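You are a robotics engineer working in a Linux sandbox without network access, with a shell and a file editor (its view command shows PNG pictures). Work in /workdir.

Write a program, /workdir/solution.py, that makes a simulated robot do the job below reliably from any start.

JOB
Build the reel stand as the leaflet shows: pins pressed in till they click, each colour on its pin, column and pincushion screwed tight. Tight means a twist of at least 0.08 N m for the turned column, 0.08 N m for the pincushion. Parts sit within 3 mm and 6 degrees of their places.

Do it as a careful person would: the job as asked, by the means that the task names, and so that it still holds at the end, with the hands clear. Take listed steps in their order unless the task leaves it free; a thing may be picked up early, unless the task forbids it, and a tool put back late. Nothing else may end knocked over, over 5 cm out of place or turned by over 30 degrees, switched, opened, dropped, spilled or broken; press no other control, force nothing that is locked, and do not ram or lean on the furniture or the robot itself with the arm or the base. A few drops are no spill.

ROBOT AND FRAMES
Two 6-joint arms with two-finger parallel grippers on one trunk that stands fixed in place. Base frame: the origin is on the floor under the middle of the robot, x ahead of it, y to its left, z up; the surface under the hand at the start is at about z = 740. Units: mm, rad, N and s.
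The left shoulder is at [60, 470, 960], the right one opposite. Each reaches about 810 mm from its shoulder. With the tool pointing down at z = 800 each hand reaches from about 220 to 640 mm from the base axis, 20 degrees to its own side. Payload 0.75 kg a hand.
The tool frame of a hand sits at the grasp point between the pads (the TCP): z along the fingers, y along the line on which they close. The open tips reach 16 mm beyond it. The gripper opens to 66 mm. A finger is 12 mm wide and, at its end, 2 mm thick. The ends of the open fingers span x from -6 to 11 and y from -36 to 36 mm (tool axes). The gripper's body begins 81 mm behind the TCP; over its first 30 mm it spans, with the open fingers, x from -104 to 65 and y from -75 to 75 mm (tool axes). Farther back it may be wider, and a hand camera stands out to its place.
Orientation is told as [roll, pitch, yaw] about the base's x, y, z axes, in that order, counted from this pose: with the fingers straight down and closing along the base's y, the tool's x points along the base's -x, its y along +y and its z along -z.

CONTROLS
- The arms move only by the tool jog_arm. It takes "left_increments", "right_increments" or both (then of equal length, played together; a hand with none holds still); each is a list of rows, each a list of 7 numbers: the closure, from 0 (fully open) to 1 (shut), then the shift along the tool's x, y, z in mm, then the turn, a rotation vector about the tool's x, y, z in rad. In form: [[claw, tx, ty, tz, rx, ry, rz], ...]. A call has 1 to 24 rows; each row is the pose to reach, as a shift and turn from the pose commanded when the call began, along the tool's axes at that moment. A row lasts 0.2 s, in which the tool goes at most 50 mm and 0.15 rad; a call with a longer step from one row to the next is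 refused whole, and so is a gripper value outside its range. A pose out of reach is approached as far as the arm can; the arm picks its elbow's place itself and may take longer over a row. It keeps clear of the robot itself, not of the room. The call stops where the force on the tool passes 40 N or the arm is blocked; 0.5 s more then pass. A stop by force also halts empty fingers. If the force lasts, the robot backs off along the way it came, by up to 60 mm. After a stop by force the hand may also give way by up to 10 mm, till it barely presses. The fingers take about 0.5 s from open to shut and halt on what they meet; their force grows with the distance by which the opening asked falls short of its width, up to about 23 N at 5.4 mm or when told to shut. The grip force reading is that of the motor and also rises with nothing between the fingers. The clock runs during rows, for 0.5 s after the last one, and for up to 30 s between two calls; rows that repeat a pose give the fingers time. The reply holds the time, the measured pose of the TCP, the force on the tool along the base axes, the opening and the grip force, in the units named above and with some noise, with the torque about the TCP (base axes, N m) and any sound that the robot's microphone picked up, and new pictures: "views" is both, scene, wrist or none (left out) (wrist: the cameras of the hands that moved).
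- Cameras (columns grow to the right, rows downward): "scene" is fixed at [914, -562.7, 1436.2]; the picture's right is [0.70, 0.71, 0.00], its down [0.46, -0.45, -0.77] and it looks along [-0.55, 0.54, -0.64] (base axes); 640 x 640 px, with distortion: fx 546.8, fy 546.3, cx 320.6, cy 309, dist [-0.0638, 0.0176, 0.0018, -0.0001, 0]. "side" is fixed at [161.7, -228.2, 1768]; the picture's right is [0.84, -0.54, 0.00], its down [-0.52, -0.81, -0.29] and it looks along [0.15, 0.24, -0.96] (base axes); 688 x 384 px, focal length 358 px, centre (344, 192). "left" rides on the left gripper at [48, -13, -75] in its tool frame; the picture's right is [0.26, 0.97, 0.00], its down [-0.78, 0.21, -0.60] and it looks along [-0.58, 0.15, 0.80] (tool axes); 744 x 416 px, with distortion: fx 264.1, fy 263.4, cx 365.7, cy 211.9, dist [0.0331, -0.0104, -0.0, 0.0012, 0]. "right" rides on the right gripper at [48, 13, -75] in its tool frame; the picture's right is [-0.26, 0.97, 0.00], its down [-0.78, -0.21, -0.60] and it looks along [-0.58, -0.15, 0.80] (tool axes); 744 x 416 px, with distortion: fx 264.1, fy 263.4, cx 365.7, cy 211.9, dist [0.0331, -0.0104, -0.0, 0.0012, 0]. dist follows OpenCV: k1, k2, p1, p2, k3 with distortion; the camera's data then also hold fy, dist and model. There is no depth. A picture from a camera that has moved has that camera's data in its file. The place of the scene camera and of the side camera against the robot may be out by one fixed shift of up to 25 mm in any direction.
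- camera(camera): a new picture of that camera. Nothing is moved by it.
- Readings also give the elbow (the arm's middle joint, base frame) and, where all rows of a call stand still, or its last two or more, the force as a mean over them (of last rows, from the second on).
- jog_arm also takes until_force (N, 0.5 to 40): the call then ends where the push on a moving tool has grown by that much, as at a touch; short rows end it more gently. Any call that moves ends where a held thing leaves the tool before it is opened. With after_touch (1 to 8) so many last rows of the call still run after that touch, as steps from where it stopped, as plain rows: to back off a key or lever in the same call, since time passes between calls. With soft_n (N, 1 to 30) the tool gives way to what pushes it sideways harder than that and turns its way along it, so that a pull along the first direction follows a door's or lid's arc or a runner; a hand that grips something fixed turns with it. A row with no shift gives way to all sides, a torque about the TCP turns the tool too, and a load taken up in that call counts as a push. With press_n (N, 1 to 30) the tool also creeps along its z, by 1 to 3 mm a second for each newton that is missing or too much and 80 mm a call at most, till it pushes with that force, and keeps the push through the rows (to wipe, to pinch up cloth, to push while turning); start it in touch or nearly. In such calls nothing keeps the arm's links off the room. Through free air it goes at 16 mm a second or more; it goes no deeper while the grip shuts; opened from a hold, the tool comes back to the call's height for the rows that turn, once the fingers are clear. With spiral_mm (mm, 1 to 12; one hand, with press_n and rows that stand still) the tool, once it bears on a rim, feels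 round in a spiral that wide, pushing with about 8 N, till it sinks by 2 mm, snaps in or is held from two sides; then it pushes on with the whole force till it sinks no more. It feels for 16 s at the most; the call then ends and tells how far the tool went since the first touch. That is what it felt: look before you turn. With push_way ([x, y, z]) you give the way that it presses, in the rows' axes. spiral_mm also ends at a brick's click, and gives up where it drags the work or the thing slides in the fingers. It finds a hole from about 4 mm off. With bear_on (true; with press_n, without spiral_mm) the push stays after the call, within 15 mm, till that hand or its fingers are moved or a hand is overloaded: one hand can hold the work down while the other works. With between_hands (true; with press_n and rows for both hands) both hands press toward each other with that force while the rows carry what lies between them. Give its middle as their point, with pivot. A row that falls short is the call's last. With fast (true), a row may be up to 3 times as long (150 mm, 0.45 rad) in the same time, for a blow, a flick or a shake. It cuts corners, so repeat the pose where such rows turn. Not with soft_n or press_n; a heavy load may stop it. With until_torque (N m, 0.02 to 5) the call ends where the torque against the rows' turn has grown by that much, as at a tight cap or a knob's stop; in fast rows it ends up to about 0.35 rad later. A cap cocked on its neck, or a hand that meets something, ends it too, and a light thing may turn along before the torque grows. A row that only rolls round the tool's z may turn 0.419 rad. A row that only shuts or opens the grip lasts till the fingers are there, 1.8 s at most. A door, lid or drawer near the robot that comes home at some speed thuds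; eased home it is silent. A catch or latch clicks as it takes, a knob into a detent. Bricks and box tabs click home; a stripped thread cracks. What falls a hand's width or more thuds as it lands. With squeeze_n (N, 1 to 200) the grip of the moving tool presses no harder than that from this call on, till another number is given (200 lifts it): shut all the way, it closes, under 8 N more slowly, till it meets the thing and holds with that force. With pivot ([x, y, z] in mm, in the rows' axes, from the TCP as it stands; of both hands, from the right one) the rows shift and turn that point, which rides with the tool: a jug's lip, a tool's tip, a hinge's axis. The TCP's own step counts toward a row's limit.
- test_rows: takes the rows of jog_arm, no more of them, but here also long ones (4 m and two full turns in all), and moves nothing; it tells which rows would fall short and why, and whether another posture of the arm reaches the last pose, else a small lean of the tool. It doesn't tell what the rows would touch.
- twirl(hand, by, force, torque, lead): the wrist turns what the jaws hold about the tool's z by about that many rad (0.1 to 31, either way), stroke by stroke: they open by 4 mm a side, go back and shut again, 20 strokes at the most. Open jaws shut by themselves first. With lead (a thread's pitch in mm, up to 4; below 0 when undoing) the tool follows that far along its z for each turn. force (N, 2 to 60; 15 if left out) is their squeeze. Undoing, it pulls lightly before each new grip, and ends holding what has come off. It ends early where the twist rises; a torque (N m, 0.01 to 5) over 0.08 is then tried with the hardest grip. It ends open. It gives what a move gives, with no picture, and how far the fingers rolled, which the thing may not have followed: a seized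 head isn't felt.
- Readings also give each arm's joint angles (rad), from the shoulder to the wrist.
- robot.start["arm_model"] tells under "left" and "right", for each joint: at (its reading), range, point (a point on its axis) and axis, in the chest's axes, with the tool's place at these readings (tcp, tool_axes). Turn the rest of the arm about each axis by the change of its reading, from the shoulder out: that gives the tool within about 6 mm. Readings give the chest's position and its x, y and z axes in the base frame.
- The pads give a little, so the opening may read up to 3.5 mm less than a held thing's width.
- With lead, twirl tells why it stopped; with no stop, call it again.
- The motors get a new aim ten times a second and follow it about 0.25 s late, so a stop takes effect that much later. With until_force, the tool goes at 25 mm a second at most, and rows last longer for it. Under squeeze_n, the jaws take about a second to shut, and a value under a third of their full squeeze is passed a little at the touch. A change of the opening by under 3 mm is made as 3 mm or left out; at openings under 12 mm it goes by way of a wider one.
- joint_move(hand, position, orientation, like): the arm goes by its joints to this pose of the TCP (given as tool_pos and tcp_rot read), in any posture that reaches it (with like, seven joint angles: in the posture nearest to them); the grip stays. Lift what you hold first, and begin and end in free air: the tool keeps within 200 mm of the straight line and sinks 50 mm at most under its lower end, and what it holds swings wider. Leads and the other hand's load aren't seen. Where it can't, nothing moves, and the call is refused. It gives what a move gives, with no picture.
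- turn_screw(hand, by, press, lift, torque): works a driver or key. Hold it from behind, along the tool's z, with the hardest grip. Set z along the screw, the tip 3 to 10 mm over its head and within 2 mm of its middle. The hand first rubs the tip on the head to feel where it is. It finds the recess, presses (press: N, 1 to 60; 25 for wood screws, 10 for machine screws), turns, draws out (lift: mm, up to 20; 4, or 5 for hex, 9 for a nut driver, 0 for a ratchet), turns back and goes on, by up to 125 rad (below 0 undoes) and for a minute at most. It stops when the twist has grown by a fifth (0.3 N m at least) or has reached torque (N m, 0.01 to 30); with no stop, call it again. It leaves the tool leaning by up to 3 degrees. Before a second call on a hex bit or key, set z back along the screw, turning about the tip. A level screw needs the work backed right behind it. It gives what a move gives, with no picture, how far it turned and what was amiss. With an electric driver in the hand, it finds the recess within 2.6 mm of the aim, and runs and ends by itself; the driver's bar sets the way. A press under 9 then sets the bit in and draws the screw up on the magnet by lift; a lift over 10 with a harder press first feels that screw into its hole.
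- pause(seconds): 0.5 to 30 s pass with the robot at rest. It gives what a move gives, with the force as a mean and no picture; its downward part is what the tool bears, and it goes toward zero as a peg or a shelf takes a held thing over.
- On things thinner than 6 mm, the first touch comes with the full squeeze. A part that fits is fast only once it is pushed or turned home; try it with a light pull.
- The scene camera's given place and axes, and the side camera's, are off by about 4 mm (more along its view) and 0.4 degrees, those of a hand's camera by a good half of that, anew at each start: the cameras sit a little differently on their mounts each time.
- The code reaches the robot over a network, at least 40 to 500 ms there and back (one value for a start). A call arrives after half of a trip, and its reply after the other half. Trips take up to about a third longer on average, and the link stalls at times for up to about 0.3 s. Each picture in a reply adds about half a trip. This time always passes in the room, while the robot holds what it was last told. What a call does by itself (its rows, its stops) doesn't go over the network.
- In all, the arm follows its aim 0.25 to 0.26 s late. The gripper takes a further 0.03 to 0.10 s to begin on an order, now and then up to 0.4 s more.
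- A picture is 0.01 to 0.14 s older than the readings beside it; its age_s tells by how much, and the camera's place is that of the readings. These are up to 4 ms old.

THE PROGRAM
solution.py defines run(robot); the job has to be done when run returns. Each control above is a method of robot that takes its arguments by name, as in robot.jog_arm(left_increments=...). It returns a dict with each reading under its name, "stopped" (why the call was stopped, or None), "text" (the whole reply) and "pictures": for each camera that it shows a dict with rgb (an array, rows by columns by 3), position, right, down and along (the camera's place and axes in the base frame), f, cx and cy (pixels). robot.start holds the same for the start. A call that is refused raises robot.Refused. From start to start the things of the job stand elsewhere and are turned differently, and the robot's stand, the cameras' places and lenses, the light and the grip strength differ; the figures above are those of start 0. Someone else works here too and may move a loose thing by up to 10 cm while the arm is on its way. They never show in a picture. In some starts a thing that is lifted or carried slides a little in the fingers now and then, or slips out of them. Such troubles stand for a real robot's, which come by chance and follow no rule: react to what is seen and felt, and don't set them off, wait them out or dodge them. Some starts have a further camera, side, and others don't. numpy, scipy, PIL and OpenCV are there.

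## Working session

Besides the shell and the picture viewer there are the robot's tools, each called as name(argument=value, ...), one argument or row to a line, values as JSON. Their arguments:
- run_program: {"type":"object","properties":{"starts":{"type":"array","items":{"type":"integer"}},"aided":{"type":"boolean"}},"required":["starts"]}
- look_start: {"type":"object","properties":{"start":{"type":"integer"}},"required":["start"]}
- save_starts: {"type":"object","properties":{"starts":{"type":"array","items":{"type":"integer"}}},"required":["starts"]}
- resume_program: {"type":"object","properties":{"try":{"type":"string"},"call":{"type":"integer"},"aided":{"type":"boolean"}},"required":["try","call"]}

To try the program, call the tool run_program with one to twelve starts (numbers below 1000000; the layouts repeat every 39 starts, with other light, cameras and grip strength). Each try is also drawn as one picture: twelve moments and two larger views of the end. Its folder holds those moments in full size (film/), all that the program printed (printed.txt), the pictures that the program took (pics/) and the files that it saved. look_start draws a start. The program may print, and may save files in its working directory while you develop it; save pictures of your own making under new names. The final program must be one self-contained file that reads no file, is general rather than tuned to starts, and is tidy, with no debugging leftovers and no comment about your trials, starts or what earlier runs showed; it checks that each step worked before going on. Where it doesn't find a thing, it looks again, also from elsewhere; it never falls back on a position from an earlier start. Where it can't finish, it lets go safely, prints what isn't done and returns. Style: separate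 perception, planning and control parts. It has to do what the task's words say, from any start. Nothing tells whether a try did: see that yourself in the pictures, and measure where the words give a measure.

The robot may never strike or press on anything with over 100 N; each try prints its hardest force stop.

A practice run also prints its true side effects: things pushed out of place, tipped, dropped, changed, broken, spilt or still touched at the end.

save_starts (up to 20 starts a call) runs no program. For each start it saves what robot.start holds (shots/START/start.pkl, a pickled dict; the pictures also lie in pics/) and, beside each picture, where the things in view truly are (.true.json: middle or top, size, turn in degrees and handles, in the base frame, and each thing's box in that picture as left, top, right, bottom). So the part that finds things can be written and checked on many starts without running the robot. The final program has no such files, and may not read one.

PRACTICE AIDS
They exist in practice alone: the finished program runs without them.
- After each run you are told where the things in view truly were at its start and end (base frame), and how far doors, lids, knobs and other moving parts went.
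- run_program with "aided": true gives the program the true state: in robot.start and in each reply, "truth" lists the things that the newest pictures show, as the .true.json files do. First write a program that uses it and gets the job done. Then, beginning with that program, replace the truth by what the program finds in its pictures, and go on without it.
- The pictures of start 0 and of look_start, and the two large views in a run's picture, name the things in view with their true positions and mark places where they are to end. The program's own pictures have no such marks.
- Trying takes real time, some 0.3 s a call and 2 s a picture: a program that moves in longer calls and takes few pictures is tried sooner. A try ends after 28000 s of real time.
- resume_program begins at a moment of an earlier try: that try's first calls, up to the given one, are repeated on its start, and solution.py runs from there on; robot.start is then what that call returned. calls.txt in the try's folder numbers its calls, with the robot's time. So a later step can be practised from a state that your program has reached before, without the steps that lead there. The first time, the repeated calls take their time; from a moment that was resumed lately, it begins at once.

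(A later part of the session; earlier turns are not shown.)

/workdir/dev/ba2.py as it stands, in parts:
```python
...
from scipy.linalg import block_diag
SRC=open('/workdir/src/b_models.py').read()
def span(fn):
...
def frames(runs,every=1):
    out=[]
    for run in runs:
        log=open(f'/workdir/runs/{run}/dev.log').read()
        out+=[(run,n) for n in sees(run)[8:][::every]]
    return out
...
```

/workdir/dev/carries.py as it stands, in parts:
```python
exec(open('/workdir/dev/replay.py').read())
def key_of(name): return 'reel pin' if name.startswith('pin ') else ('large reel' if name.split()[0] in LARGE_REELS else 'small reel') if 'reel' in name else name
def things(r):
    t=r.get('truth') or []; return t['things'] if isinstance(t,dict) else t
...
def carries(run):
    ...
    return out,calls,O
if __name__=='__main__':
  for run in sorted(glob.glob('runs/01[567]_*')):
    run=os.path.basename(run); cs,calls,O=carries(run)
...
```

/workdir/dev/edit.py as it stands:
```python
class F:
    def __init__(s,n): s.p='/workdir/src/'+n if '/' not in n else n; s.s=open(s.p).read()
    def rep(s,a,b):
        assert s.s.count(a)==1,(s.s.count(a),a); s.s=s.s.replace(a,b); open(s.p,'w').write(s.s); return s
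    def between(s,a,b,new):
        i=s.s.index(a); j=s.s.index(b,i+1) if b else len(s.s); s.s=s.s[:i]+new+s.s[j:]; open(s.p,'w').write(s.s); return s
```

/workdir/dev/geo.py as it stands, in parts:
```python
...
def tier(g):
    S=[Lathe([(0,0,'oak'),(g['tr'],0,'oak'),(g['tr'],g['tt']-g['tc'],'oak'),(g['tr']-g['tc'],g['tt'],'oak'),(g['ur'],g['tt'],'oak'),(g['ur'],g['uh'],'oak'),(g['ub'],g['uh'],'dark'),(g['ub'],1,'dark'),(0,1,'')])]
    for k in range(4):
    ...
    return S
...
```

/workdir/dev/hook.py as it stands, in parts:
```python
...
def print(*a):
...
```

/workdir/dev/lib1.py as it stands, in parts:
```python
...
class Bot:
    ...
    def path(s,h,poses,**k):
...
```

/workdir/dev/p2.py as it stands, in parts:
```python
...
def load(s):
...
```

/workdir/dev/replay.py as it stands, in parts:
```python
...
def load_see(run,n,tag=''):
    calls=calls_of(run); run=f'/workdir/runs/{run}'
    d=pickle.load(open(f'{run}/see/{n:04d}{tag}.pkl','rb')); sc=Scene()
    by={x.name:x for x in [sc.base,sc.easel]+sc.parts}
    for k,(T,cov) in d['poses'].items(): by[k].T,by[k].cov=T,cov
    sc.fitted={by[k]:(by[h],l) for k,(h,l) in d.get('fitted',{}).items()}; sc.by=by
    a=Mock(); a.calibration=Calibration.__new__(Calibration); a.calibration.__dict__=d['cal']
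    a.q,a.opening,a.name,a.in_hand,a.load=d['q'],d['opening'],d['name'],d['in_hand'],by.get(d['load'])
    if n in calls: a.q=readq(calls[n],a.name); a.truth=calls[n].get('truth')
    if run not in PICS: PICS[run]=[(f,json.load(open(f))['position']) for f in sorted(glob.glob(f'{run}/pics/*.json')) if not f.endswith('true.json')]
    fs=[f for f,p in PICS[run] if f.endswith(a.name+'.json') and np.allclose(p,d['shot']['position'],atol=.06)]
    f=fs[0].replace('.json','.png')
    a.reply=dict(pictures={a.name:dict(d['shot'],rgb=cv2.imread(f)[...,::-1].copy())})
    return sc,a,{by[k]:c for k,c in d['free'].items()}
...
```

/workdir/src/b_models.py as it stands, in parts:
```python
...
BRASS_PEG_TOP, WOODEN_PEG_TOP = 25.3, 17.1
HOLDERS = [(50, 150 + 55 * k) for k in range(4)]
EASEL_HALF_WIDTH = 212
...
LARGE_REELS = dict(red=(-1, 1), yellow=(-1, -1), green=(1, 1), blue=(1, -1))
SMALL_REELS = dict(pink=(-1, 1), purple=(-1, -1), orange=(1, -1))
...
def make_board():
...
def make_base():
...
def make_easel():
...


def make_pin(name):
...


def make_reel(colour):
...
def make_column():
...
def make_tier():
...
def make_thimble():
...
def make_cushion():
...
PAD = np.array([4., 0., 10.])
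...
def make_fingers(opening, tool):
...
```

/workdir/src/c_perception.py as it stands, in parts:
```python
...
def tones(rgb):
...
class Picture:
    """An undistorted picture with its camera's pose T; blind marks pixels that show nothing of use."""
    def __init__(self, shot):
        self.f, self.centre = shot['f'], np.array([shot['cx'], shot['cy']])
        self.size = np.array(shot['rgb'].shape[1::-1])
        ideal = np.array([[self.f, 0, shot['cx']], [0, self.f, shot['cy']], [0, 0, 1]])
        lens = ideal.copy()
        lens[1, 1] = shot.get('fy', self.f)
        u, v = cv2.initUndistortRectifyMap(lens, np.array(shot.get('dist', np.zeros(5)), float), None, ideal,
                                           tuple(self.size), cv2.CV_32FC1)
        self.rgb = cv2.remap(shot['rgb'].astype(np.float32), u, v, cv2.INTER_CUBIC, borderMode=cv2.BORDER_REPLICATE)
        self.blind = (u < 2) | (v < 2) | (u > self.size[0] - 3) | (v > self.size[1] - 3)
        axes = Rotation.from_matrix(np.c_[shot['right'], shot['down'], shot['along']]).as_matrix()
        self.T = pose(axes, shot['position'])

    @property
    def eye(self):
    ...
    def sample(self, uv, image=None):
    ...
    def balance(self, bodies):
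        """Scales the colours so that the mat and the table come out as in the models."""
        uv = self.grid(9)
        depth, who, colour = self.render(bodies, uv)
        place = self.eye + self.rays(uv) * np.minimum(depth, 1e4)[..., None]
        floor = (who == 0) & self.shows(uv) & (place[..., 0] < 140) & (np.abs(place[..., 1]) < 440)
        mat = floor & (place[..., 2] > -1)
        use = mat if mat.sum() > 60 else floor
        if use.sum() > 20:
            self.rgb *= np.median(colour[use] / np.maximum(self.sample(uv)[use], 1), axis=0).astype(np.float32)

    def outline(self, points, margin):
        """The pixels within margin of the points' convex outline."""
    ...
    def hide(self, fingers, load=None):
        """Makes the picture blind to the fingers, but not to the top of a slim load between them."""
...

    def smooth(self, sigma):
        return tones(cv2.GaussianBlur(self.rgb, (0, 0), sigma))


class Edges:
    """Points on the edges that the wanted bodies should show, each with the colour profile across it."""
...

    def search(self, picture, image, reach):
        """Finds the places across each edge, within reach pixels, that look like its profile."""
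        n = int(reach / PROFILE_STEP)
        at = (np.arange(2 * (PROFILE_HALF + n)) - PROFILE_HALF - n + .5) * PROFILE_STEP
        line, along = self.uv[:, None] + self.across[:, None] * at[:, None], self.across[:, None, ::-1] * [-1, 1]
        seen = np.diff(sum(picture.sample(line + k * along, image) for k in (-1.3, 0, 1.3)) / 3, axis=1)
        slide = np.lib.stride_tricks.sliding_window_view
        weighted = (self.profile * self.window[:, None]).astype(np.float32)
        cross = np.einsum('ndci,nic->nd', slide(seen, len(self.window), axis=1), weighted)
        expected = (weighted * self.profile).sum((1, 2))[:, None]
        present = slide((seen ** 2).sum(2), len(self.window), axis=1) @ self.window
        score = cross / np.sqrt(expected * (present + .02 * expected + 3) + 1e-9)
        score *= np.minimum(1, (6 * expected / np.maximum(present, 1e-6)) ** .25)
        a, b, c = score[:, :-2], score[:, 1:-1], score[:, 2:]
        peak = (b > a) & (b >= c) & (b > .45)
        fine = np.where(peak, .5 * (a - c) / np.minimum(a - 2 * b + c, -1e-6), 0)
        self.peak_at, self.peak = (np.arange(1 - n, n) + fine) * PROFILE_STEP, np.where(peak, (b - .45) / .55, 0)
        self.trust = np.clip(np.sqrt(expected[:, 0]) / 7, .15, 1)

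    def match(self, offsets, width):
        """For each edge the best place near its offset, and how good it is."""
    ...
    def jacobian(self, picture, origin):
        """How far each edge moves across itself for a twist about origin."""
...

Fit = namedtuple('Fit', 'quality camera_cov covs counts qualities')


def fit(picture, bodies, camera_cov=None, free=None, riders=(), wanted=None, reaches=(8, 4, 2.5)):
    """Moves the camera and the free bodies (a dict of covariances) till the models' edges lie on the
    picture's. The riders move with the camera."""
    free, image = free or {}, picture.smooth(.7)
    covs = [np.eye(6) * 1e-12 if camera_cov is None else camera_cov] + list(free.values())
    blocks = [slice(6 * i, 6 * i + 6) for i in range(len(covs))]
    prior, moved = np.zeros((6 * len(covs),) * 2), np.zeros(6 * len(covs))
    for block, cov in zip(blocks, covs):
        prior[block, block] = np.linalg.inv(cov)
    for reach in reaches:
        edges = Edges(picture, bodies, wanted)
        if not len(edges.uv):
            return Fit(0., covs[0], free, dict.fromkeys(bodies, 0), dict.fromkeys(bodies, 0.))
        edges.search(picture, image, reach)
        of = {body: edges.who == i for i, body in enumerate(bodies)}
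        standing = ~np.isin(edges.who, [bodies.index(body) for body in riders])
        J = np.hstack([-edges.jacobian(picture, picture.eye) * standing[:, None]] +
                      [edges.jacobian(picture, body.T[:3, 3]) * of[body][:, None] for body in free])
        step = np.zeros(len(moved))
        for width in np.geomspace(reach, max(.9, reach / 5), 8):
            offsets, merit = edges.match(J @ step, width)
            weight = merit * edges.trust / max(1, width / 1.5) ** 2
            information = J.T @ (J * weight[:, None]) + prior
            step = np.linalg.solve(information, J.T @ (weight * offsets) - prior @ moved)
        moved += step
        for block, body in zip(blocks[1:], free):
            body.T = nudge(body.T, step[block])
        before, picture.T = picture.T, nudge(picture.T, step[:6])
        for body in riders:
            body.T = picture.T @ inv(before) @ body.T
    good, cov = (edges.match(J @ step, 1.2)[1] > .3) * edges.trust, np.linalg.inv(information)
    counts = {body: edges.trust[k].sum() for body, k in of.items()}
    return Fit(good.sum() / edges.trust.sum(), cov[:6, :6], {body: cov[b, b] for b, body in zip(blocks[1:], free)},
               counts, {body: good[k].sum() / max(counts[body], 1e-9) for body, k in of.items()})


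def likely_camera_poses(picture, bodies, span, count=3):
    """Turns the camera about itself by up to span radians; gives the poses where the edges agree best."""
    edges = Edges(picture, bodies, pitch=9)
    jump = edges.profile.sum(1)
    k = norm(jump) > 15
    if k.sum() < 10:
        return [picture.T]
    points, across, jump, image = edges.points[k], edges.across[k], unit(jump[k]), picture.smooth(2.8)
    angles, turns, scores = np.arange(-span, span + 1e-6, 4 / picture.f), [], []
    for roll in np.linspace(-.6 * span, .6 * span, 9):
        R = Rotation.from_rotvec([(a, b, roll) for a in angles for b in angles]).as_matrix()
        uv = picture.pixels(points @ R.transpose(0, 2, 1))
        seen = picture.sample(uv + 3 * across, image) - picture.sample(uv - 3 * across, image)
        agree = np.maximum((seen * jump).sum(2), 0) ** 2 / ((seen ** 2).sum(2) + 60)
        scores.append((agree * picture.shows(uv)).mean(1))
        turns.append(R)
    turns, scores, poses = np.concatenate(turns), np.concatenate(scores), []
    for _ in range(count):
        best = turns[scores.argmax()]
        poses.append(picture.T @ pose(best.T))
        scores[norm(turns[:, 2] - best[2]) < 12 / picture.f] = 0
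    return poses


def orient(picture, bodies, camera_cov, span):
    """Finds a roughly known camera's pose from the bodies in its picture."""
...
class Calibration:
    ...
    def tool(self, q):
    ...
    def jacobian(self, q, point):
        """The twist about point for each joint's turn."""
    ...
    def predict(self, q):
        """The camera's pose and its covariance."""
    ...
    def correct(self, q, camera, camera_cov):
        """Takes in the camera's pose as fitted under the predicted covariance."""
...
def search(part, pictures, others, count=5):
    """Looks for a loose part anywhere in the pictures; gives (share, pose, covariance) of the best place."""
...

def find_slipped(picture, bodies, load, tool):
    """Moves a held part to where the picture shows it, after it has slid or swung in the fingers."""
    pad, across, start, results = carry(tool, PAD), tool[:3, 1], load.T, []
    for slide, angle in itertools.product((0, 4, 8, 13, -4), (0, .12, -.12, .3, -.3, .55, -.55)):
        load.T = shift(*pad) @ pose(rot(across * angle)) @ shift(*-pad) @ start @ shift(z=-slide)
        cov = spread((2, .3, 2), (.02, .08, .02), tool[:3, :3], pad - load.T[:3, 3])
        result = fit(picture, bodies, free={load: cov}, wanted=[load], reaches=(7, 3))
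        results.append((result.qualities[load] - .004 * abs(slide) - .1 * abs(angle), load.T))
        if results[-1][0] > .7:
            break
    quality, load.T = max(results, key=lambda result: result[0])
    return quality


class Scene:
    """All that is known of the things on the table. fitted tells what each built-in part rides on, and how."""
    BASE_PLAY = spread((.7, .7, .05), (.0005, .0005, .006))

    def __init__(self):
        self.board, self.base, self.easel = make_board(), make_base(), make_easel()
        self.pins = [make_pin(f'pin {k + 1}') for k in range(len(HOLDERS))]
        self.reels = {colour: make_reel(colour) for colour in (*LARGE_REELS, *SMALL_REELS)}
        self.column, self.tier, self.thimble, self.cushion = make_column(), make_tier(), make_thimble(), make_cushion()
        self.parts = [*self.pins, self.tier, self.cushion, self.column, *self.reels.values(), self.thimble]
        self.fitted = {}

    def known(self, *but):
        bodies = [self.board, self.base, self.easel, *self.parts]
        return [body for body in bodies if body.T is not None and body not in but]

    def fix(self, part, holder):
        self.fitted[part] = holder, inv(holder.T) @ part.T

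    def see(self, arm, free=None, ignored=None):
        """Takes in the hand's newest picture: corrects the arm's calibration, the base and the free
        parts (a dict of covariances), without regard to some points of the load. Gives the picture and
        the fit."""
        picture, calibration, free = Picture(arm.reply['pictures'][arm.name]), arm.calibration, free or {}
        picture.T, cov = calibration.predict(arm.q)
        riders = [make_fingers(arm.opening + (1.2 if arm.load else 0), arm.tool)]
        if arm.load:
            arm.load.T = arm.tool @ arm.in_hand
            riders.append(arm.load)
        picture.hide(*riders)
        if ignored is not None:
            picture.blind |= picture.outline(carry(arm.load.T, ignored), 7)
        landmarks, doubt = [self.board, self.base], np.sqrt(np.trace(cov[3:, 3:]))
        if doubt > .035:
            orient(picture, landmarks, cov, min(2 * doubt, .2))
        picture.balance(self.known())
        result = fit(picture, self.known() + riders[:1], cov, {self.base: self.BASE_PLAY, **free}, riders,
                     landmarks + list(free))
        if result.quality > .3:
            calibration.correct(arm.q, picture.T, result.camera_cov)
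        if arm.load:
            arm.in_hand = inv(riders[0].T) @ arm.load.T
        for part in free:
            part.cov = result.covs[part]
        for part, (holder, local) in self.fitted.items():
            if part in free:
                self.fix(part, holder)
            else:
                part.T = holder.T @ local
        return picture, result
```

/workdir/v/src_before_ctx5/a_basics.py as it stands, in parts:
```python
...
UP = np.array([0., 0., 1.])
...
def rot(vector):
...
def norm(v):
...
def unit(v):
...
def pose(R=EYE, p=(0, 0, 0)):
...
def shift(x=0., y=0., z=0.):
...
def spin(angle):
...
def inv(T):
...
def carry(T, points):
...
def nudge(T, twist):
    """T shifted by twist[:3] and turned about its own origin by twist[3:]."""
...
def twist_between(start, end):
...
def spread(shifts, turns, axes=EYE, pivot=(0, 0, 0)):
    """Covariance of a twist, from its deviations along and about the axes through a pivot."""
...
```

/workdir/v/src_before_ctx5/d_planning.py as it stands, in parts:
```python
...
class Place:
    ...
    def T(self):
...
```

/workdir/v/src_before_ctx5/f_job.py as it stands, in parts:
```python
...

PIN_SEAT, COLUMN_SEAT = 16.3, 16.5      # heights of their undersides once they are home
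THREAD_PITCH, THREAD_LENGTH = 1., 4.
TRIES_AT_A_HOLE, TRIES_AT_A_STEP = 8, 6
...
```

```bash
cd /workdir; python - <<'E'
exec(open('/workdir/dev/edit.py').read())
f=F('c_perception.py')
f.between("Fit = namedtuple(","def likely_camera_poses",'''Fit = namedtuple('Fit', 'quality camera_cov covs counts qualities')


def fit(picture, bodies, camera_cov=None, free=None, riders=(), wanted=None, reaches=(8, 4, 2.5), holders=None):
    """Moves the camera and the free bodies (a dict of covariances) till the models' edges lie on the
    picture's. The riders move with the camera, and the bodies in the dict holders with their holders."""
    free, holders, image = free or {}, holders or {}, picture.smooth
    covs = [np.eye(6) * 1e-12 if camera_cov is None else camera_cov] + list(free.values())
    blocks = [slice(6 * i, 6 * i + 6) for i in range(len(covs))]
    prior, moved = np.zeros((6 * len(covs),) * 2), np.zeros(6 * len(covs))
    for block, cov in zip(blocks, covs):
        prior[block, block] = np.linalg.inv(cov)
    groups = [[leader] + [body for body in bodies if leader in (holders.get(body), holders.get(holders.get(body)))]
              for leader in free]
    for reach in reaches:
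        edges = Edges(picture, bodies, wanted)
        if not len(edges.uv):
            return Fit(0., covs[0], free, dict.fromkeys(bodies, 0), dict.fromkeys(bodies, 0.))
        edges.search(picture, image, reach)
        of = {body: edges.who == i for i, body in enumerate(bodies)}
        standing = ~np.isin(edges.who, [bodies.index(body) for body in riders])
        J = np.hstack([-edges.jacobian(picture, picture.eye) * standing[:, None]] +
                      [edges.jacobian(picture, group[0].T[:3, 3]) * sum(of[body] for body in group)[:, None]
                       for group in groups])
        step = np.zeros(len(moved))
        for width in np.geomspace(reach, max(.9, reach / 5), 8):
            offsets, merit = edges.match(J @ step, width)
            weight = merit * edges.trust / max(1, width / 1.5) ** 2
            information = J.T @ (J * weight[:, None]) + prior
            step = np.linalg.solve(information, J.T @ (weight * offsets) - prior @ moved)
        moved += step
        for block, group in zip(blocks[1:], groups):
            motion = nudge(group[0].T, step[block]) @ inv(group[0].T)
            for body in group:
                body.T = motion @ body.T
        before, picture.T = picture.T, nudge(picture.T, step[:6])
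        for body in riders:
            body.T = picture.T @ inv(before) @ body.T
    good = np.clip((edges.match(J @ step, 1.2)[1] - .1) / .4, 0, 1) * edges.trust
    cov, counts = np.linalg.inv(information), {body: edges.trust[k].sum() for body, k in of.items()}
    return Fit(good.sum() / edges.trust.sum(), cov[:6, :6], {body: cov[b, b] for b, body in zip(blocks[1:], free)},
               counts, {body: good[k].sum() / max(counts[body], 1e-9) for body, k in of.items()})


''')
f.rep("""    def smooth(self, sigma):
        return tones(cv2.GaussianBlur(self.rgb, (0, 0), sigma))
""","""    def blurred(self, sigma):
        return tones(cv2.GaussianBlur(self.rgb, (0, 0), sigma))
""")
f.rep("picture.smooth(2.8)","picture.blurred(2.8)")
f.rep("""        self.T = pose(axes, shot['position'])
""","""        self.T, self.smooth = pose(axes, shot['position']), self.blurred(.7)
""")
f.rep("""np.maximum(self.sample(uv)[use], 1), axis=0).astype(np.float32)
""","""np.maximum(self.sample(uv)[use], 1), axis=0).astype(np.float32)
            self.smooth = self.blurred(.7)
""")
f.rep("free, holders, image = free or {}, holders or {}, picture.smooth\n","free, holders = free or {}, holders or {}\n")
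f.rep("edges.search(picture, image, reach)","edges.search(picture, reach)")
f.rep("def search(self, picture, image, reach):","def search(self, picture, reach):")
f.rep("picture.sample(line + k * along, image) for","picture.sample(line + k * along, picture.smooth) for")
f.between("def find_slipped(","class Scene:",'''def track_load(picture, bodies, load, tool, swayed):
    """Moves a held part to where the picture shows it, if that is clearly elsewhere: it may have slid
    down in the fingers or, once it has touched something, swayed between the pads. Gives the fit."""
    pad, across, start = carry(tool, PAD), tool[:3, 1], load.T
    down = unit(across * across[2] - UP)
    axes = np.c_[np.cross(across, down), across, down]

    def trial(slide, angle, play, sway):
        load.T = shift(*pad + slide * down) @ pose(rot(across * angle)) @ shift(*-pad) @ start
        cov = spread((.1, .1, play), (.003, sway, .003), axes, pad - load.T[:3, 3])
        result = fit(picture, bodies, free={load: cov}, wanted=[load], reaches=(4, 2.5) if play > 1 else (2.5,))
        return result.qualities[load], result.counts[load], load.T

    quality, count, _ = trial(0, 0, .3, .003)
    slides = np.arange(-3, load.height - load.grip_height + 12, 3)
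    trials = [trial(slide, 0, 1.5, .003) for slide in slides]
    if swayed:
        trials += [trial(slide, angle, 1.5, .04) for slide in (-3, 0) for angle in (-.24, -.16, -.08, 0, .08, .16, .24)]
    best = max(trials, key=lambda result: result[0] * min(1, result[1] / (.6 * count + 1)))
    load.T = best[2] if best[0] > quality + GAIN else start
    return quality, best


GAIN = .08


''')
f.between("class Scene:",None,'''class Scene:
    """All that is known of the things on the table. holders tells what each built-in part sits on."""
    BASE_PLAY = spread((.7, .7, .05), (.0005, .0005, .006))
    TIER_PLAY = spread((.25, .25, .1), (.002, .002, .02))

    def __init__(self):
        self.board, self.base, self.easel = make_board(), make_base(), make_easel()
        self.pins = [make_pin(f'pin {k + 1}') for k in range(len(HOLDERS))]
        self.reels = {colour: make_reel(colour) for colour in (*LARGE_REELS, *SMALL_REELS)}
        self.column, self.tier, self.thimble, self.cushion = make_column(), make_tier(), make_thimble(), make_cushion()
        self.parts = [*self.pins, self.tier, self.cushion, self.column, *self.reels.values(), self.thimble]
        self.holders = {}

    def known(self, *but):
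        bodies = [self.board, self.base, self.easel, *self.parts]
        return [body for body in bodies if body.T is not None and body not in but]

    @property
    def tier_turn(self):
        """How far the tier is turned from the base."""
        local = inv(self.base.T) @ self.tier.T
        return np.arctan2(local[1, 0], local[0, 0])

    def turn_tier(self, angle):
        """Notes that the tier, with all that it carries, sits on the column at this turn."""
        motion = self.base.T @ shift(z=TIER_SEAT) @ spin(angle) @ inv(self.tier.T)
        for body in [self.tier] + [part for part, holder in self.holders.items() if holder is self.tier]:
            body.T = motion @ body.T

    def see(self, arm, free=None):
        """Takes in the hand's newest picture: corrects the arm's calibration, the stand and the free
        parts (a dict of covariances). Gives the picture and the fit."""
        picture, calibration = Picture(arm.reply['pictures'][arm.name]), arm.calibration
        picture.T, cov = calibration.predict(arm.q)
        riders = [make_fingers(arm.opening + (1.2 if arm.claw == 1 else 0), arm.tool)]
        if arm.load:
            arm.load.T = arm.tool @ arm.in_hand
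            riders.append(arm.load)
        picture.hide(*riders)
        free = {self.base: self.BASE_PLAY, **(free or {})}
        if self.tier in self.holders:
            self.turn_tier(self.tier_turn)
            free.setdefault(self.tier, self.TIER_PLAY)
        landmarks = [self.board, *free, *(part for part in self.holders if part not in (self.thimble, self.cushion))]
        doubt = np.sqrt(np.trace(cov[3:, 3:]))
        if doubt > .035:
            orient(picture, [self.board, self.base], cov, min(2 * doubt, .2))
        picture.balance(self.known())
        result = fit(picture, self.known() + riders[:1], cov, free, riders, landmarks, holders=self.holders)
        if result.quality > .3:
            calibration.correct(arm.q, picture.T, result.camera_cov)
        for body in free:
            body.cov = result.covs[body]
        picture.fingers = riders[0]
        return picture, result
''')
f=F('b_models.py')
f.rep("HOLDERS = [","PIN_SEAT, COLUMN_SEAT, TIER_SEAT = 16.1, 16.2, 92.3      # heights of their undersides once they are home\nHOLDERS = [")
F('f_job.py').rep("PIN_SEAT, COLUMN_SEAT = 16.3, 16.5      # heights of their undersides once they are home\n","")
f=F('/workdir/dev/replay.py')
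f.rep("sc.fitted={by[k]:(by[h],l) for k,(h,l) in d.get('fitted',{}).items()}; sc.by=by","sc.holders={by[k]:by[h[0] if isinstance(h,tuple) else h] for k,h in d.get('fitted',{}).items()}; sc.by=by")
f.rep("    if n in calls: a.q","    a.claw=d.get('claw',1 if a.load else .5)\n    if n in calls: a.q")
E
cat > dev/tk1.py <<'E'
exec(open('/workdir/dev/carries.py').read().split("if __name__")[0])
def replay(job):
    run,idx=job; cs,calls,O=carries(run); c=cs[idx]; name=c[0][2]['load']; in_hand=None; rows=[]; touched=False; lastn=None
    log=open(f'/workdir/runs/{run}/dev.log').read()
    sinks=[int(m) for m in re.findall(r'#(\d+) t[^\n]*\n>> sink',log)]
    for n,tag,d in c[:7]:
        sc,a,_=load_see(run,n,tag); part=a.load
        for p,h in list(sc.holders.items()):
            if p.T is None: del sc.holders[p]
        info=''
        if in_hand is None and not part.slim:
            part.T=a.tool@a.in_hand; a.load=None; tool=a.tool
            flat=unit(tool[:3,1]*(1,1,0)); axes=np.c_[np.cross(flat,UP),flat,UP]
            pic,r=sc.see(a,{part:spread((.6,.4,.15),(.01,.008,.01),axes)}); in_hand=inv(pic.fingers.T)@part.T; info=f'q{r.qualities[part]:.2f}'
        else:
            if in_hand is None: in_hand=a.in_hand
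            a.in_hand=in_hand; pic,r=sc.see(a); sw=lastn is not None and any(lastn<=s<n for s in sinks)
            before=part.T; q,best=track_load(pic,sc.known()+[pic.fingers],part,pic.fingers.T,sw)
            tw=twist_between(inv(pic.fingers.T)@before,inv(pic.fingers.T)@best[2]); dm=carry(best[2],UP*part.grip_height)-carry(before,UP*part.grip_height)
            info=f"{'sw ' if sw else ''}q{q:.2f}>{best[0]:.2f} dz{dm[2]:.1f} a{np.degrees(tw[4]):.1f}"
            in_hand=inv(pic.fingers.T)@part.T
        lastn=n
        ts=[t for t in things(calls.get(n,{})) if key_of(name) in t['name']]
        if ts:
            t=min(ts,key=lambda t:norm(t['centre']-O-part.middle)); e=part.middle-(t['centre']-O); tilt=np.degrees(np.arccos(min(1,abs(part.T[2,2]))))
            old=carry(pic.fingers.T@d['in_hand'],UP*part.height/2)-(t['centre']-O)
            rows.append((n,e,tilt,min(t['tilt'],180-t['tilt']),info,old))
    return run,name,rows
if __name__=='__main__':
    from multiprocessing import Pool
    jobs=[]
    for run in sorted(glob.glob('runs/01[567]_*')):
        run=os.path.basename(run); jobs+=[(run,i) for i,c in enumerate(carries(run)[0]) if any(w in c[0][2]['load'] for w in sys.argv[1].split(','))]
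    with Pool(2) as P: res=P.map(replay,jobs,1)
    pickle.dump(res,open('v/tk1.pkl','wb'))
    for run,name,rows in res:
        print(run[2:].replace('_start','/'),name[:7],' | '.join(f"{n} {e.round().astype(int)} {tl:.0f}/{tt} {i}" for n,e,tl,tt,i,o in rows[:6]).replace('  ',' ').replace('[ ','[').replace('0.','.'))
E
time python dev/tk1.py 'pin ' | cut -c1-260
```

```text
5/0 pin 1 16 [0 -1 0] 0/0 q.83>.83 dz-.1 a.0 | 18 [0 0 0] 0/0 q.85>.86 dz-.0 a-.1 | 19 [0 -1 0] 1/2 q.33>.39 dz-.6 a-.0 | 20 [1 -1 0] 3/3 q.45>.49 dz-.5 a-.0
5/0 pin 2 44 [0 0 -1] 1/0 q.97>.97 dz.5 a-.0 | 46 [1 0 -1] 1/1 q.93>.95 dz.3 a-.1 | 47 [0 0 -1] 1/1 q.90>.92 dz.4 a-.1 | 48 [0 0 -1] 1/1 q.68>.74 dz.4 a.0
5/0 pin 2 65 [1 0 -1] 1/1 q.90>.90 dz-.1 a.0 | 67 [1 0 0] 0/0 q.96>.96 dz.0 a-.0 | 68 [0 -1 1] 0/0 q.98>.99 dz-.0 a-.0 | 69 [0 -1 0] 1/0 q.89>.90 dz-.1 a-.0 | 75 [0 0 0] 1/2 sw q.99>.99 dz-.1 a-1.4 | 76 [0 0 1] 0/1 q.89>.87 dz-.1 a-.0
5/0 pin 3 97 [1 -1 -1] 1/1 q.97>.99 dz.3 a-.0 | 99 [1 0 0] 1/1 q.99>.99 dz.3 a-.1 | 100 [1 -1 -1] 1/0 q.85>.86 dz.3 a-.1 | 101 [0 0 -1] 1/1 q.61>.64 dz.4 a-.0 | 106 [0 0 -1] 0/0 sw q.87>.92 dz.8 a-2.2 | 107 [1 -1 -1] 0/1 q.76>.76 dz.2 a-.0
5/0 pin 3 124 [0 1 -1] 1/1 q.92>.92 dz-.0 a.0 | 126 [0 1 0] 0/0 q.89>.90 dz.1 a-.0 | 127 [0 -1 1] 1/0 q.74>.74 dz.0 a-.0 | 128 [1 -1 1] 1/2 q.70>.71 dz-.0 a.0 | 134 [0 -1 0] 0/1 sw q.72>.74 dz-.2 a-4.3 | 135 [0 -1 0] 1/2 q.69>.67 dz-.0 a.0
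6/21 pin 4 16 [-1 -1 0] 1/1 q.60>.68 dz.4 a-.0 | 17 [0 0 0] 1/1 q.33>.33 dz.2 a-.0 | 18 [-1 0 0] 2/2 q.49>.51 dz.2 a-.0
6/21 pin 3 44 [0 0 0] 0/0 q.67>.68 dz.1 a-.0 | 45 [-1 0 3] 2/2 q.51>.66 dz3.6 a-.0 | 46 [-1 0 0] 2/2 q.19>.43 dz-3.6 a-.0
6/21 pin 2 72 [0 0 0] 0/0 q.99>.99 dz-.1 a-.1 | 74 [0 0 0] 2/2 q.85>.85 dz-.2 a-.0 | 75 [0 0 0] 2/2 q.89>.90 dz-.2 a-.0 | 81 [0 0 1] 2/2 sw q.95>.95 dz-.2 a-.8 | 82 [0 0 0] 2/2 q.91>.91 dz-.2 a-.0 | 87 [0 0 0] 2/2 sw q.93>.98 dz-.2 a-1.6
6/21 pin 1 114 [-1 -1 0] 0/0 q.98>.98 dz.1 a-.1 | 115 [0 0 1] 1/1 q.80>.79 dz-.2 a-.0 | 116 [-1 0 1] 2/2 q.86>.84 dz-.3 a-.0 | 122 [0 -1 0] 1/1 sw q.80>.82 dz-.1 a-1.4 | 123 [0 0 0] 1/1 q.86>.87 dz-.2 a-.1 | 130 [0 0 0] 1/2 sw q.82>.82 dz-.1 a-.5
6/4 pin 3 18 [-1 0 -1] 0/0 q.92>.92 dz-.1 a-.1 | 19 [0 0 -1] 3/3 q.64>.67 dz.2 a-.0 | 20 [0 0 0] 2/2 q.60>.70 dz.4 a.0 | 27 [0 -1 0] 2/2 sw q.75>.76 dz-.1 a-1.1 | 28 [0 -1 1] 2/3 q.67>.70 dz.2 a.0 | 32 [-1 0 0] 2/3 sw q.80>.81 dz-.2 a.4
6/4 pin 3 52 [0 0 0] 1/1 q.52>.92 dz1.9 a-.0 | 53 [0 0 0] 0/0 q.67>.68 dz.0 a-.0 | 54 [0 0 0] 0/0 q.74>.75 dz-.1 a-.0
6/4 pin 2 82 [-1 0 0] 0/1 q.91>.90 dz-.1 a-.0 | 83 [0 0 0] 2/3 q.69>.69 dz.1 a-.0 | 84 [0 0 0] 2/2 q.71>.71 dz.1 a-.0 | 87 [0 0 -1] 2/3 sw q.70>.78 dz.3 a-1.8 | 88 [0 0 1] 2/2 q.78>.79 dz.1 a-.0
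6/4 pin 2 105 [-1 0 0] 0/0 q.49>.79 dz1.2 a-.1 | 106 [-1 0 -1] 2/2 q.73>.72 dz-.2 a-.1 | 107 [0 0 0] 2/2 q.83>.84 dz-.2 a-.1
6/4 pin 1 137 [0 1 0] 0/1 q.84>.85 dz.1 a-.0 | 138 [0 1 1] 3/4 q.62>.61 dz.1 a-.0 | 139 [-1 1 0] 2/3 q.68>.69 dz.3 a-.0 | 145 [0 1 1] 1/3 sw q.65>.76 dz.4 a-1.4 | 146 [-1 1 1] 1/3 q.67>.65 dz.3 a.0 | 151 [-1 0 0] 1/3 sw q.73>.76 dz-.0 a.4
6/4 pin 1 169 [-1 0 0] 0/0 q.42>.77 dz1.6 a-.0 | 170 [1 0 0] 0/1 q.72>.72 dz-.0 a-.0 | 171 [0 1 0] 0/0 q.56>.57 dz-.1 a-.0
6/4 pin 4 194 [0 0 0] 0/0 q.90>.92 dz-.1 a-.1 | 195 [0 0 0] 2/2 q.61>.61 dz-.2 a-.0 | 196 [-1 0 0] 2/2 q.61>.57 dz-.2 a-.0 | 202 [0 0 0] 2/2 sw q.60>.65 dz-.2 a-2.1 | 203 [-1 0 0] 1/1 q.80>.79 dz-.1 a-.1 | 208 [0 0 0] 2/2 sw q.55>.62 dz-.2 a-2.0
6/8 pin 3 18 [0 0 0] 0/0 q.74>.73 dz.1 a-.1 | 19 [0 -1 0] 2/2 q.81>.81 dz-.1 a-.0 | 20 [0 -1 0] 2/2 q.69>.72 dz-.2 a-.0
6/8 pin 4 49 [0 0 0] 0/0 q.96>.97 dz.3 a-.1 | 50 [0 0 0] 1/1 q.61>.58 dz.3 a-.0 | 51 [0 0 1] 1/1 q.66>.66 dz.3 a.0 | 56 [0 0 0] 1/1 sw q.54>.60 dz2.3 a-5.7 | 57 [0 0 1] 2/1 q.64>.64 dz.1 a.0
6/8 pin 2 84 [0 0 0] 0/0 q.74>.84 dz.6 a-.1 | 85 [0 0 0] 1/1 q.89>.89 dz-.1 a-.0 | 86 [0 0 1] 1/1 q.80>.79 dz-.1 a-.0
6/8 pin 1 111 [0 0 0] 0/0 q.98>.99 dz.1 a-.1 | 112 [0 0 0] 1/1 q.67>.67 dz.0 a.0 | 113 [1 -1 0] 1/1 q.72>.73 dz-.0 a-.0
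7/2 pin 1 18 [0 0 0] 1/0 q.94>.94 dz.1 a-.1 | 19 [0 0 0] 1/1 q.66>.67 dz.0 a-.0 | 20 [0 0 0] 2/2 q.71>.72 dz.1 a-.0 | 27 [0 0 2] 4/4 sw q.54>.69 dz2.0 a-5.3 | 28 [-1 0 2] 5/3 q.52>.50 dz-.2 a.0
7/2 pin 2 69 [-1 0 0] 0/0 q.98>.98 dz-.2 a-.1 | 70 [0 0 0] 3/3 q.83>.81 dz-.3 a-.0 | 71 [0 0 0] 2/2 q.71>.71 dz-.5 a-.0
7/2 pin 3 98 [0 0 -1] 0/0 q.98>.98 dz.1 a-.1 | 99 [0 0 0] 2/2 q.93>.95 dz-.1 a-.1 | 100 [-1 0 0] 2/2 q.88>.86 dz-.2 a-.0
7/2 pin 3 120 [0 -1 0] 1/1 q.84>.83 dz-.2 a.0 | 122 [0 0 1] 3/3 q.86>.89 dz-.6 a-.0 | 123 [0 -1 1] 3/3 q.90>.91 dz-.6 a-.1 | 130 [0 -1 0] 3/2 sw q.86>.89 dz-.5 a-1.8 | 131 [0 -1 1] 2/2 q.82>.84 dz-.6 a-.0 | 137 [0 0 1] 2/2 sw q.88>.94 dz-.5 a-1.8
7/2 pin 4 230 [-1 0 -1] 0/0 q.93>.94 dz.4 a-.0 | 233 [-1 0 0] 2/2 q.88>.87 dz.4 a-.0 | 234 [0 0 0] 2/3 q.91>.92 dz.1 a.0
7/2 pin 4 252 [0 -1 -1] 0/0 q.94>.93 dz.3 a-.0 | 255 [0 0 -1] 1/2 q.86>.87 dz.4 a-.0 | 256 [0 0 0] 2/2 q.89>.90 dz.2 a-.0
7/2 pin 4 275 [0 0 0] 0/0 q.94>.95 dz.4 a-.0 | 278 [0 0 0] 1/2 q.86>.89 dz.4 a-.0 | 279 [-1 0 0] 2/2 q.72>.72 dz.2 a.0
7/23 pin 2 20 [-1 1 1] 0/1 q.83>.93 dz.6 a-.0 | 21 [-1 0 1] 1/2 q.82>.83 dz.0 a-.0 | 22 [0 0 1] 2/2 q.70>.70 dz.0 a-.0
7/23 pin 2 38 [0 0 0] 0/0 q.47>.84 dz1.8 a-.0 | 39 [0 0 0] 0/1 q.76>.75 dz-.1 a-.0 | 40 [0 0 1] 0/1 q.76>.75 dz-.1 a.0
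7/23 pin 1 65 [0 0 0] 0/0 q.84>.84 dz-.0 a-.1 | 66 [0 0 0] 2/2 q.43>.45 dz-.4 a-.0 | 67 [0 0 0] 2/2 q.51>.49 dz.0 a-.1
7/23 pin 3 89 [0 0 0] 0/0 q.77>.77 dz-.0 a-.0 | 90 [0 -1 -1] 1/1 q.70>.70 dz-.0 a-.0 | 91 [0 0 -1] 1/1 q.65>.65 dz-.0 a-.1
7/23 pin 4 121 [0 0 0] 0/0 q.82>.85 dz.2 a-.1 | 122 [0 0 0] 2/2 q.50>.50 dz.0 a.0 | 123 [0 0 0] 2/1 q.66>.67 dz.2 a.0 | 127 [0 0 0] 2/3 sw q.68>.71 dz1.0 a-2.0 | 128 [0 0 0] 1/2 q.63>.69 dz.5 a.0
real	0m27.655s
user	0m50.760s
sys	0m0.479s
```

```bash
cd /workdir; sed -i 's/^GAIN = .08/GAIN = .12/' src/c_perception.py; python dev/tk1.py 'column,cushion,thimble,tier' | sed -E 's/ a-?\.[0-9]//g' | cut -c1-250
```

```text
5/51 column 15 [0 -1 0] 0/0 q.72 | 17 [0 0 -1] 0/0 q.70>.71 dz-.2 | 18 [0 0 0] 1/1 q.43>.61 dz-2.9 | 19 [0 0 0] 0/0 q.59>.58 dz-.0 | 23 [0 0 0] 0/0 sw q.63>.63 dz-.0 | 24 [-1 0 0] 1/0 q.59>.59 dz.0
5/64 column 15 [0 -1 1] 1/1 q.73 | 17 [-1 -1 1] 1/1 q.80>.80 dz-.0 | 18 [0 0 0] 0/0 q.77>.78 dz-.1 | 19 [0 0 0] 0/0 q.70>.71 dz-.1
6/39 column 15 [0 0 0] 1/1 q.69 | 17 [0 0 1] 1/1 q.66>.66 dz.0 | 19 [0 0 1] 1/0 q.55>.56 dz.0 | 20 [0 0 1] 0/0 q.47>.47 dz-.0
6/47 column 17 [0 -1 0] 0/0 q.83 | 19 [0 0 0] 0/0 q.81>.81 dz-.0 | 20 [-1 -1 0] 0/0 q.76>.76 dz-.1 | 21 [0 0 0] 0/0 q.69>.69 dz-.1
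6/59 column 15 [0 0 0] 1/1 q.71 | 17 [0 0 0] 1/1 q.72>.72 dz-.1 | 19 [0 0 0] 0/0 q.64>.63 dz-.2 | 20 [0 1 0] 0/0 q.52>.52 dz-.1 | 23 [0 0 0] 1/1 sw q.60>.59 dz-.1 | 24 [-1 1 0] 0/0 q.54>.55 dz-.2
6/64 column 16 [-1 0 1] 1/1 q.71 | 18 [-1 0 1] 1/1 q.75>.75 dz.0 | 19 [0 0 0] 1/0 q.73>.73 dz-.0 | 20 [0 -1 0] 0/0 q.63>.64 dz-.1
7/2 column 297 [-1 0 0] 1/1 q.69 | 299 [-1 0 0] 1/1 q.72>.73 dz-.0 | 301 [0 0 0] 0/0 q.46>.47 dz4.4 | 302 [0 0 0] 0/0 q.42>.43 dz-.1 | 307 [0 0 1] 2/2 sw q.45>.48 dz-.1 | 308 [0 0 0] 0/0 q.33>.45 dz-.2
7/23 column 152 [-1 0 0] 1/1 q.64 | 154 [-1 1 1] 1/1 q.66>.66 dz.1 | 155 [0 0 0] 0/1 q.82>.82 dz.0 | 156 [0 0 0] 0/0 q.72>.71 dz.1
7/42 column 14 [0 0 1] 0/0 q.65 | 16 [0 0 0] 1/1 q.71>.71 dz.0 | 18 [0 0 1] 1/1 q.58>.58 dz-.0 | 19 [0 0 0] 0/0 q.49>.49 dz-.1 | 25 [0 0 0] 2/2 sw q.55>.55 dz-.1 | 26 [0 -1 0] 2/2 q.48>.49 dz-.1
7/47 column 16 [0 -1 0] 1/1 q.83 | 18 [0 0 0] 1/1 q.82>.82 dz-.0 | 19 [0 -1 0] 0/0 q.76>.77 dz-.0 | 20 [-1 0 0] 0/0 q.73>.73 dz-.0
7/47 upper t 103 [1 0 0] 1/0 q.42
7/47 upper t 114 [1 0 0] 0/0 q.58 | 116 [0 0 1] 0/0 q.34>.34 dz-.1 | 118 [0 1 1] 0/0 q.35>.35 dz-.1 | 119 [0 1 1] 0/0 q.36>.36 dz-.1
7/47 thimble 192 [0 -1 0] 1/0 q.45 | 194 [0 0 0] 1/0 q.41>.49 dz.8 | 195 [0 0 -1] 3/3 q.25>.26 dz-.1 | 196 [-1 0 0] 4/4 q.32>.39 dz.8 | 201 [0 -1 0] 3/3 sw q.30>.42 dz-.1 a7.8 | 202 [-1 -1 0] 3/4 q.35>.35 dz-.5
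7/47 thimble 248 [0 2 1] 1/0 q.63 | 250 [0 1 1] 1/0 q.54>.53 dz.2 | 252 [0 1 0] 1/2 q.54>.55 dz-.1 | 253 [0 1 1] 3/4 q.52>.53 dz.1
7/47 pincush 264 [0 0 0] 0/0 q.34 | 266 [-1 0 0] 1/0 q.41>.41 dz-.1 | 268 [-1 0 1] 0/1 q.43>.43 dz-.2 | 269 [0 -1 1] 0/0 q.29>.29 dz-.1 | 272 [-1 -1 1] 1/1 sw q.42>.42 dz-.1 | 273 [-1 -1 0] 1/0 q.36>.37 dz-.2
7/51 column 15 [-1 0 0] 0/0 q.70 | 17 [-1 0 1] 0/0 q.71>.71 dz-.0 | 18 [0 0 0] 0/1 q.70>.70 dz-.1 | 19 [0 -1 1] 0/0 q.66>.66 dz-.1 | 22 [0 -1 -1] 1/1 sw q.69>.68 dz-.1 | 23 [0 0 0] 1/1 q.65>.65 dz-.1
7/56 column 15 [-1 0 0] 0/0 q.69 | 17 [-1 -1 1] 0/1 q.49>.71 dz-5.0 | 19 [0 0 0] 2/1 q.54>.54 dz.2 | 20 [0 -1 0] 1/1 q.45>.45 dz.1 | 29 [-1 0 0] 3/10 q.09>.09 dz.0 | 30 [-1 0 0] 2/3 q.08>.11 dz1.1
7/56 column 37 [0 0 1] 0/0 q.77 | 39 [-1 0 1] 0/0 q.71>.71 dz.0 | 41 [0 0 0] 0/0 q.61>.60 dz-.0 | 42 [1 0 1] 0/0 q.52>.52 dz-.0 | 48 [0 0 1] 2/2 sw q.59>.60 dz.1 | 49 [0 0 1] 1/0 q.50>.52 dz.0
7/56 column 106 [0 0 0] 1/1 q.74 | 108 [-1 -1 1] 1/1 q.72>.72 dz-.0 | 110 [0 0 0] 0/0 q.52>.52 dz-.0 | 111 [0 -1 0] 0/0 q.41>.41 dz-.0 | 116 [1 -1 0] 4/3 sw q.37>.52 dz.2 a-1.1 | 117 [0 -1 0] 1/0 q.45>.45 dz.0
7/56 upper t 190 [-1 0 0] 0/0 q.57 | 192 [0 1 0] 0/0 q.37>.37 dz.0 | 194 [0 0 0] 1/1 q.03>.33 dz-3.3 | 195 [0 0 0] 1/0 q.33>.33 dz-.1
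7/56 pincush 275 [0 0 0] 0/0 q.37 | 277 [1 0 1] 1/0 q.56>.56 dz.0 | 278 [0 -1 0] 2/2 q.38>.38 dz.1 | 279 [0 0 0] 3/4 q.33>.33 dz.0
7/59 column 14 [0 -1 0] 0/1 q.67 | 16 [0 0 0] 1/1 q.65>.65 dz-.1 | 18 [0 0 0] 1/0 q.58>.59 dz-.1 | 19 [0 0 0] 0/0 q.48>.49 dz-.1
7/65 column 16 [-1 -1 0] 1/1 q.83 | 18 [-1 0 0] 1/1 q.81>.81 dz-.0 | 19 [0 -1 0] 0/1 q.75>.75 dz-.0 | 20 [0 -1 0] 0/1 q.65>.64 dz-.0
7/65 upper t 93 [0 -1 0] 0/0 q.40 | 95 [1 -1 0] 0/0 q.39>.39 dz.0 | 96 [0 0 1] 0/0 q.39>.39 dz-.1 | 97 [0 0 0] 0/0 q.38>.39 dz-.0
7/65 thimble 172 [0 -1 -2] 0/1 q.39 | 174 [0 1 -2] 0/1 q.31>.32 dz.3 | 175 [1 0 0] 4/4 q.29>.29 dz-.2 | 176 [0 0 -1] 5/5 q.38>.37 dz-.3 | 180 [0 0 -1] 4/4 sw q.32>.43 dz.2 a6.9 | 181 [0 0 -1] 4/5 q.36>.36 dz-.3
7/65 pincush 197 [-2 0 0] 1/0 q.29 | 199 [0 -1 0] 1/1 q.45>.46 dz.1 | 201 [1 -1 1] 1/1 q.48>.49 dz-.2 | 202 [0 -1 1] 0/0 q.43>.43 dz-.2
```

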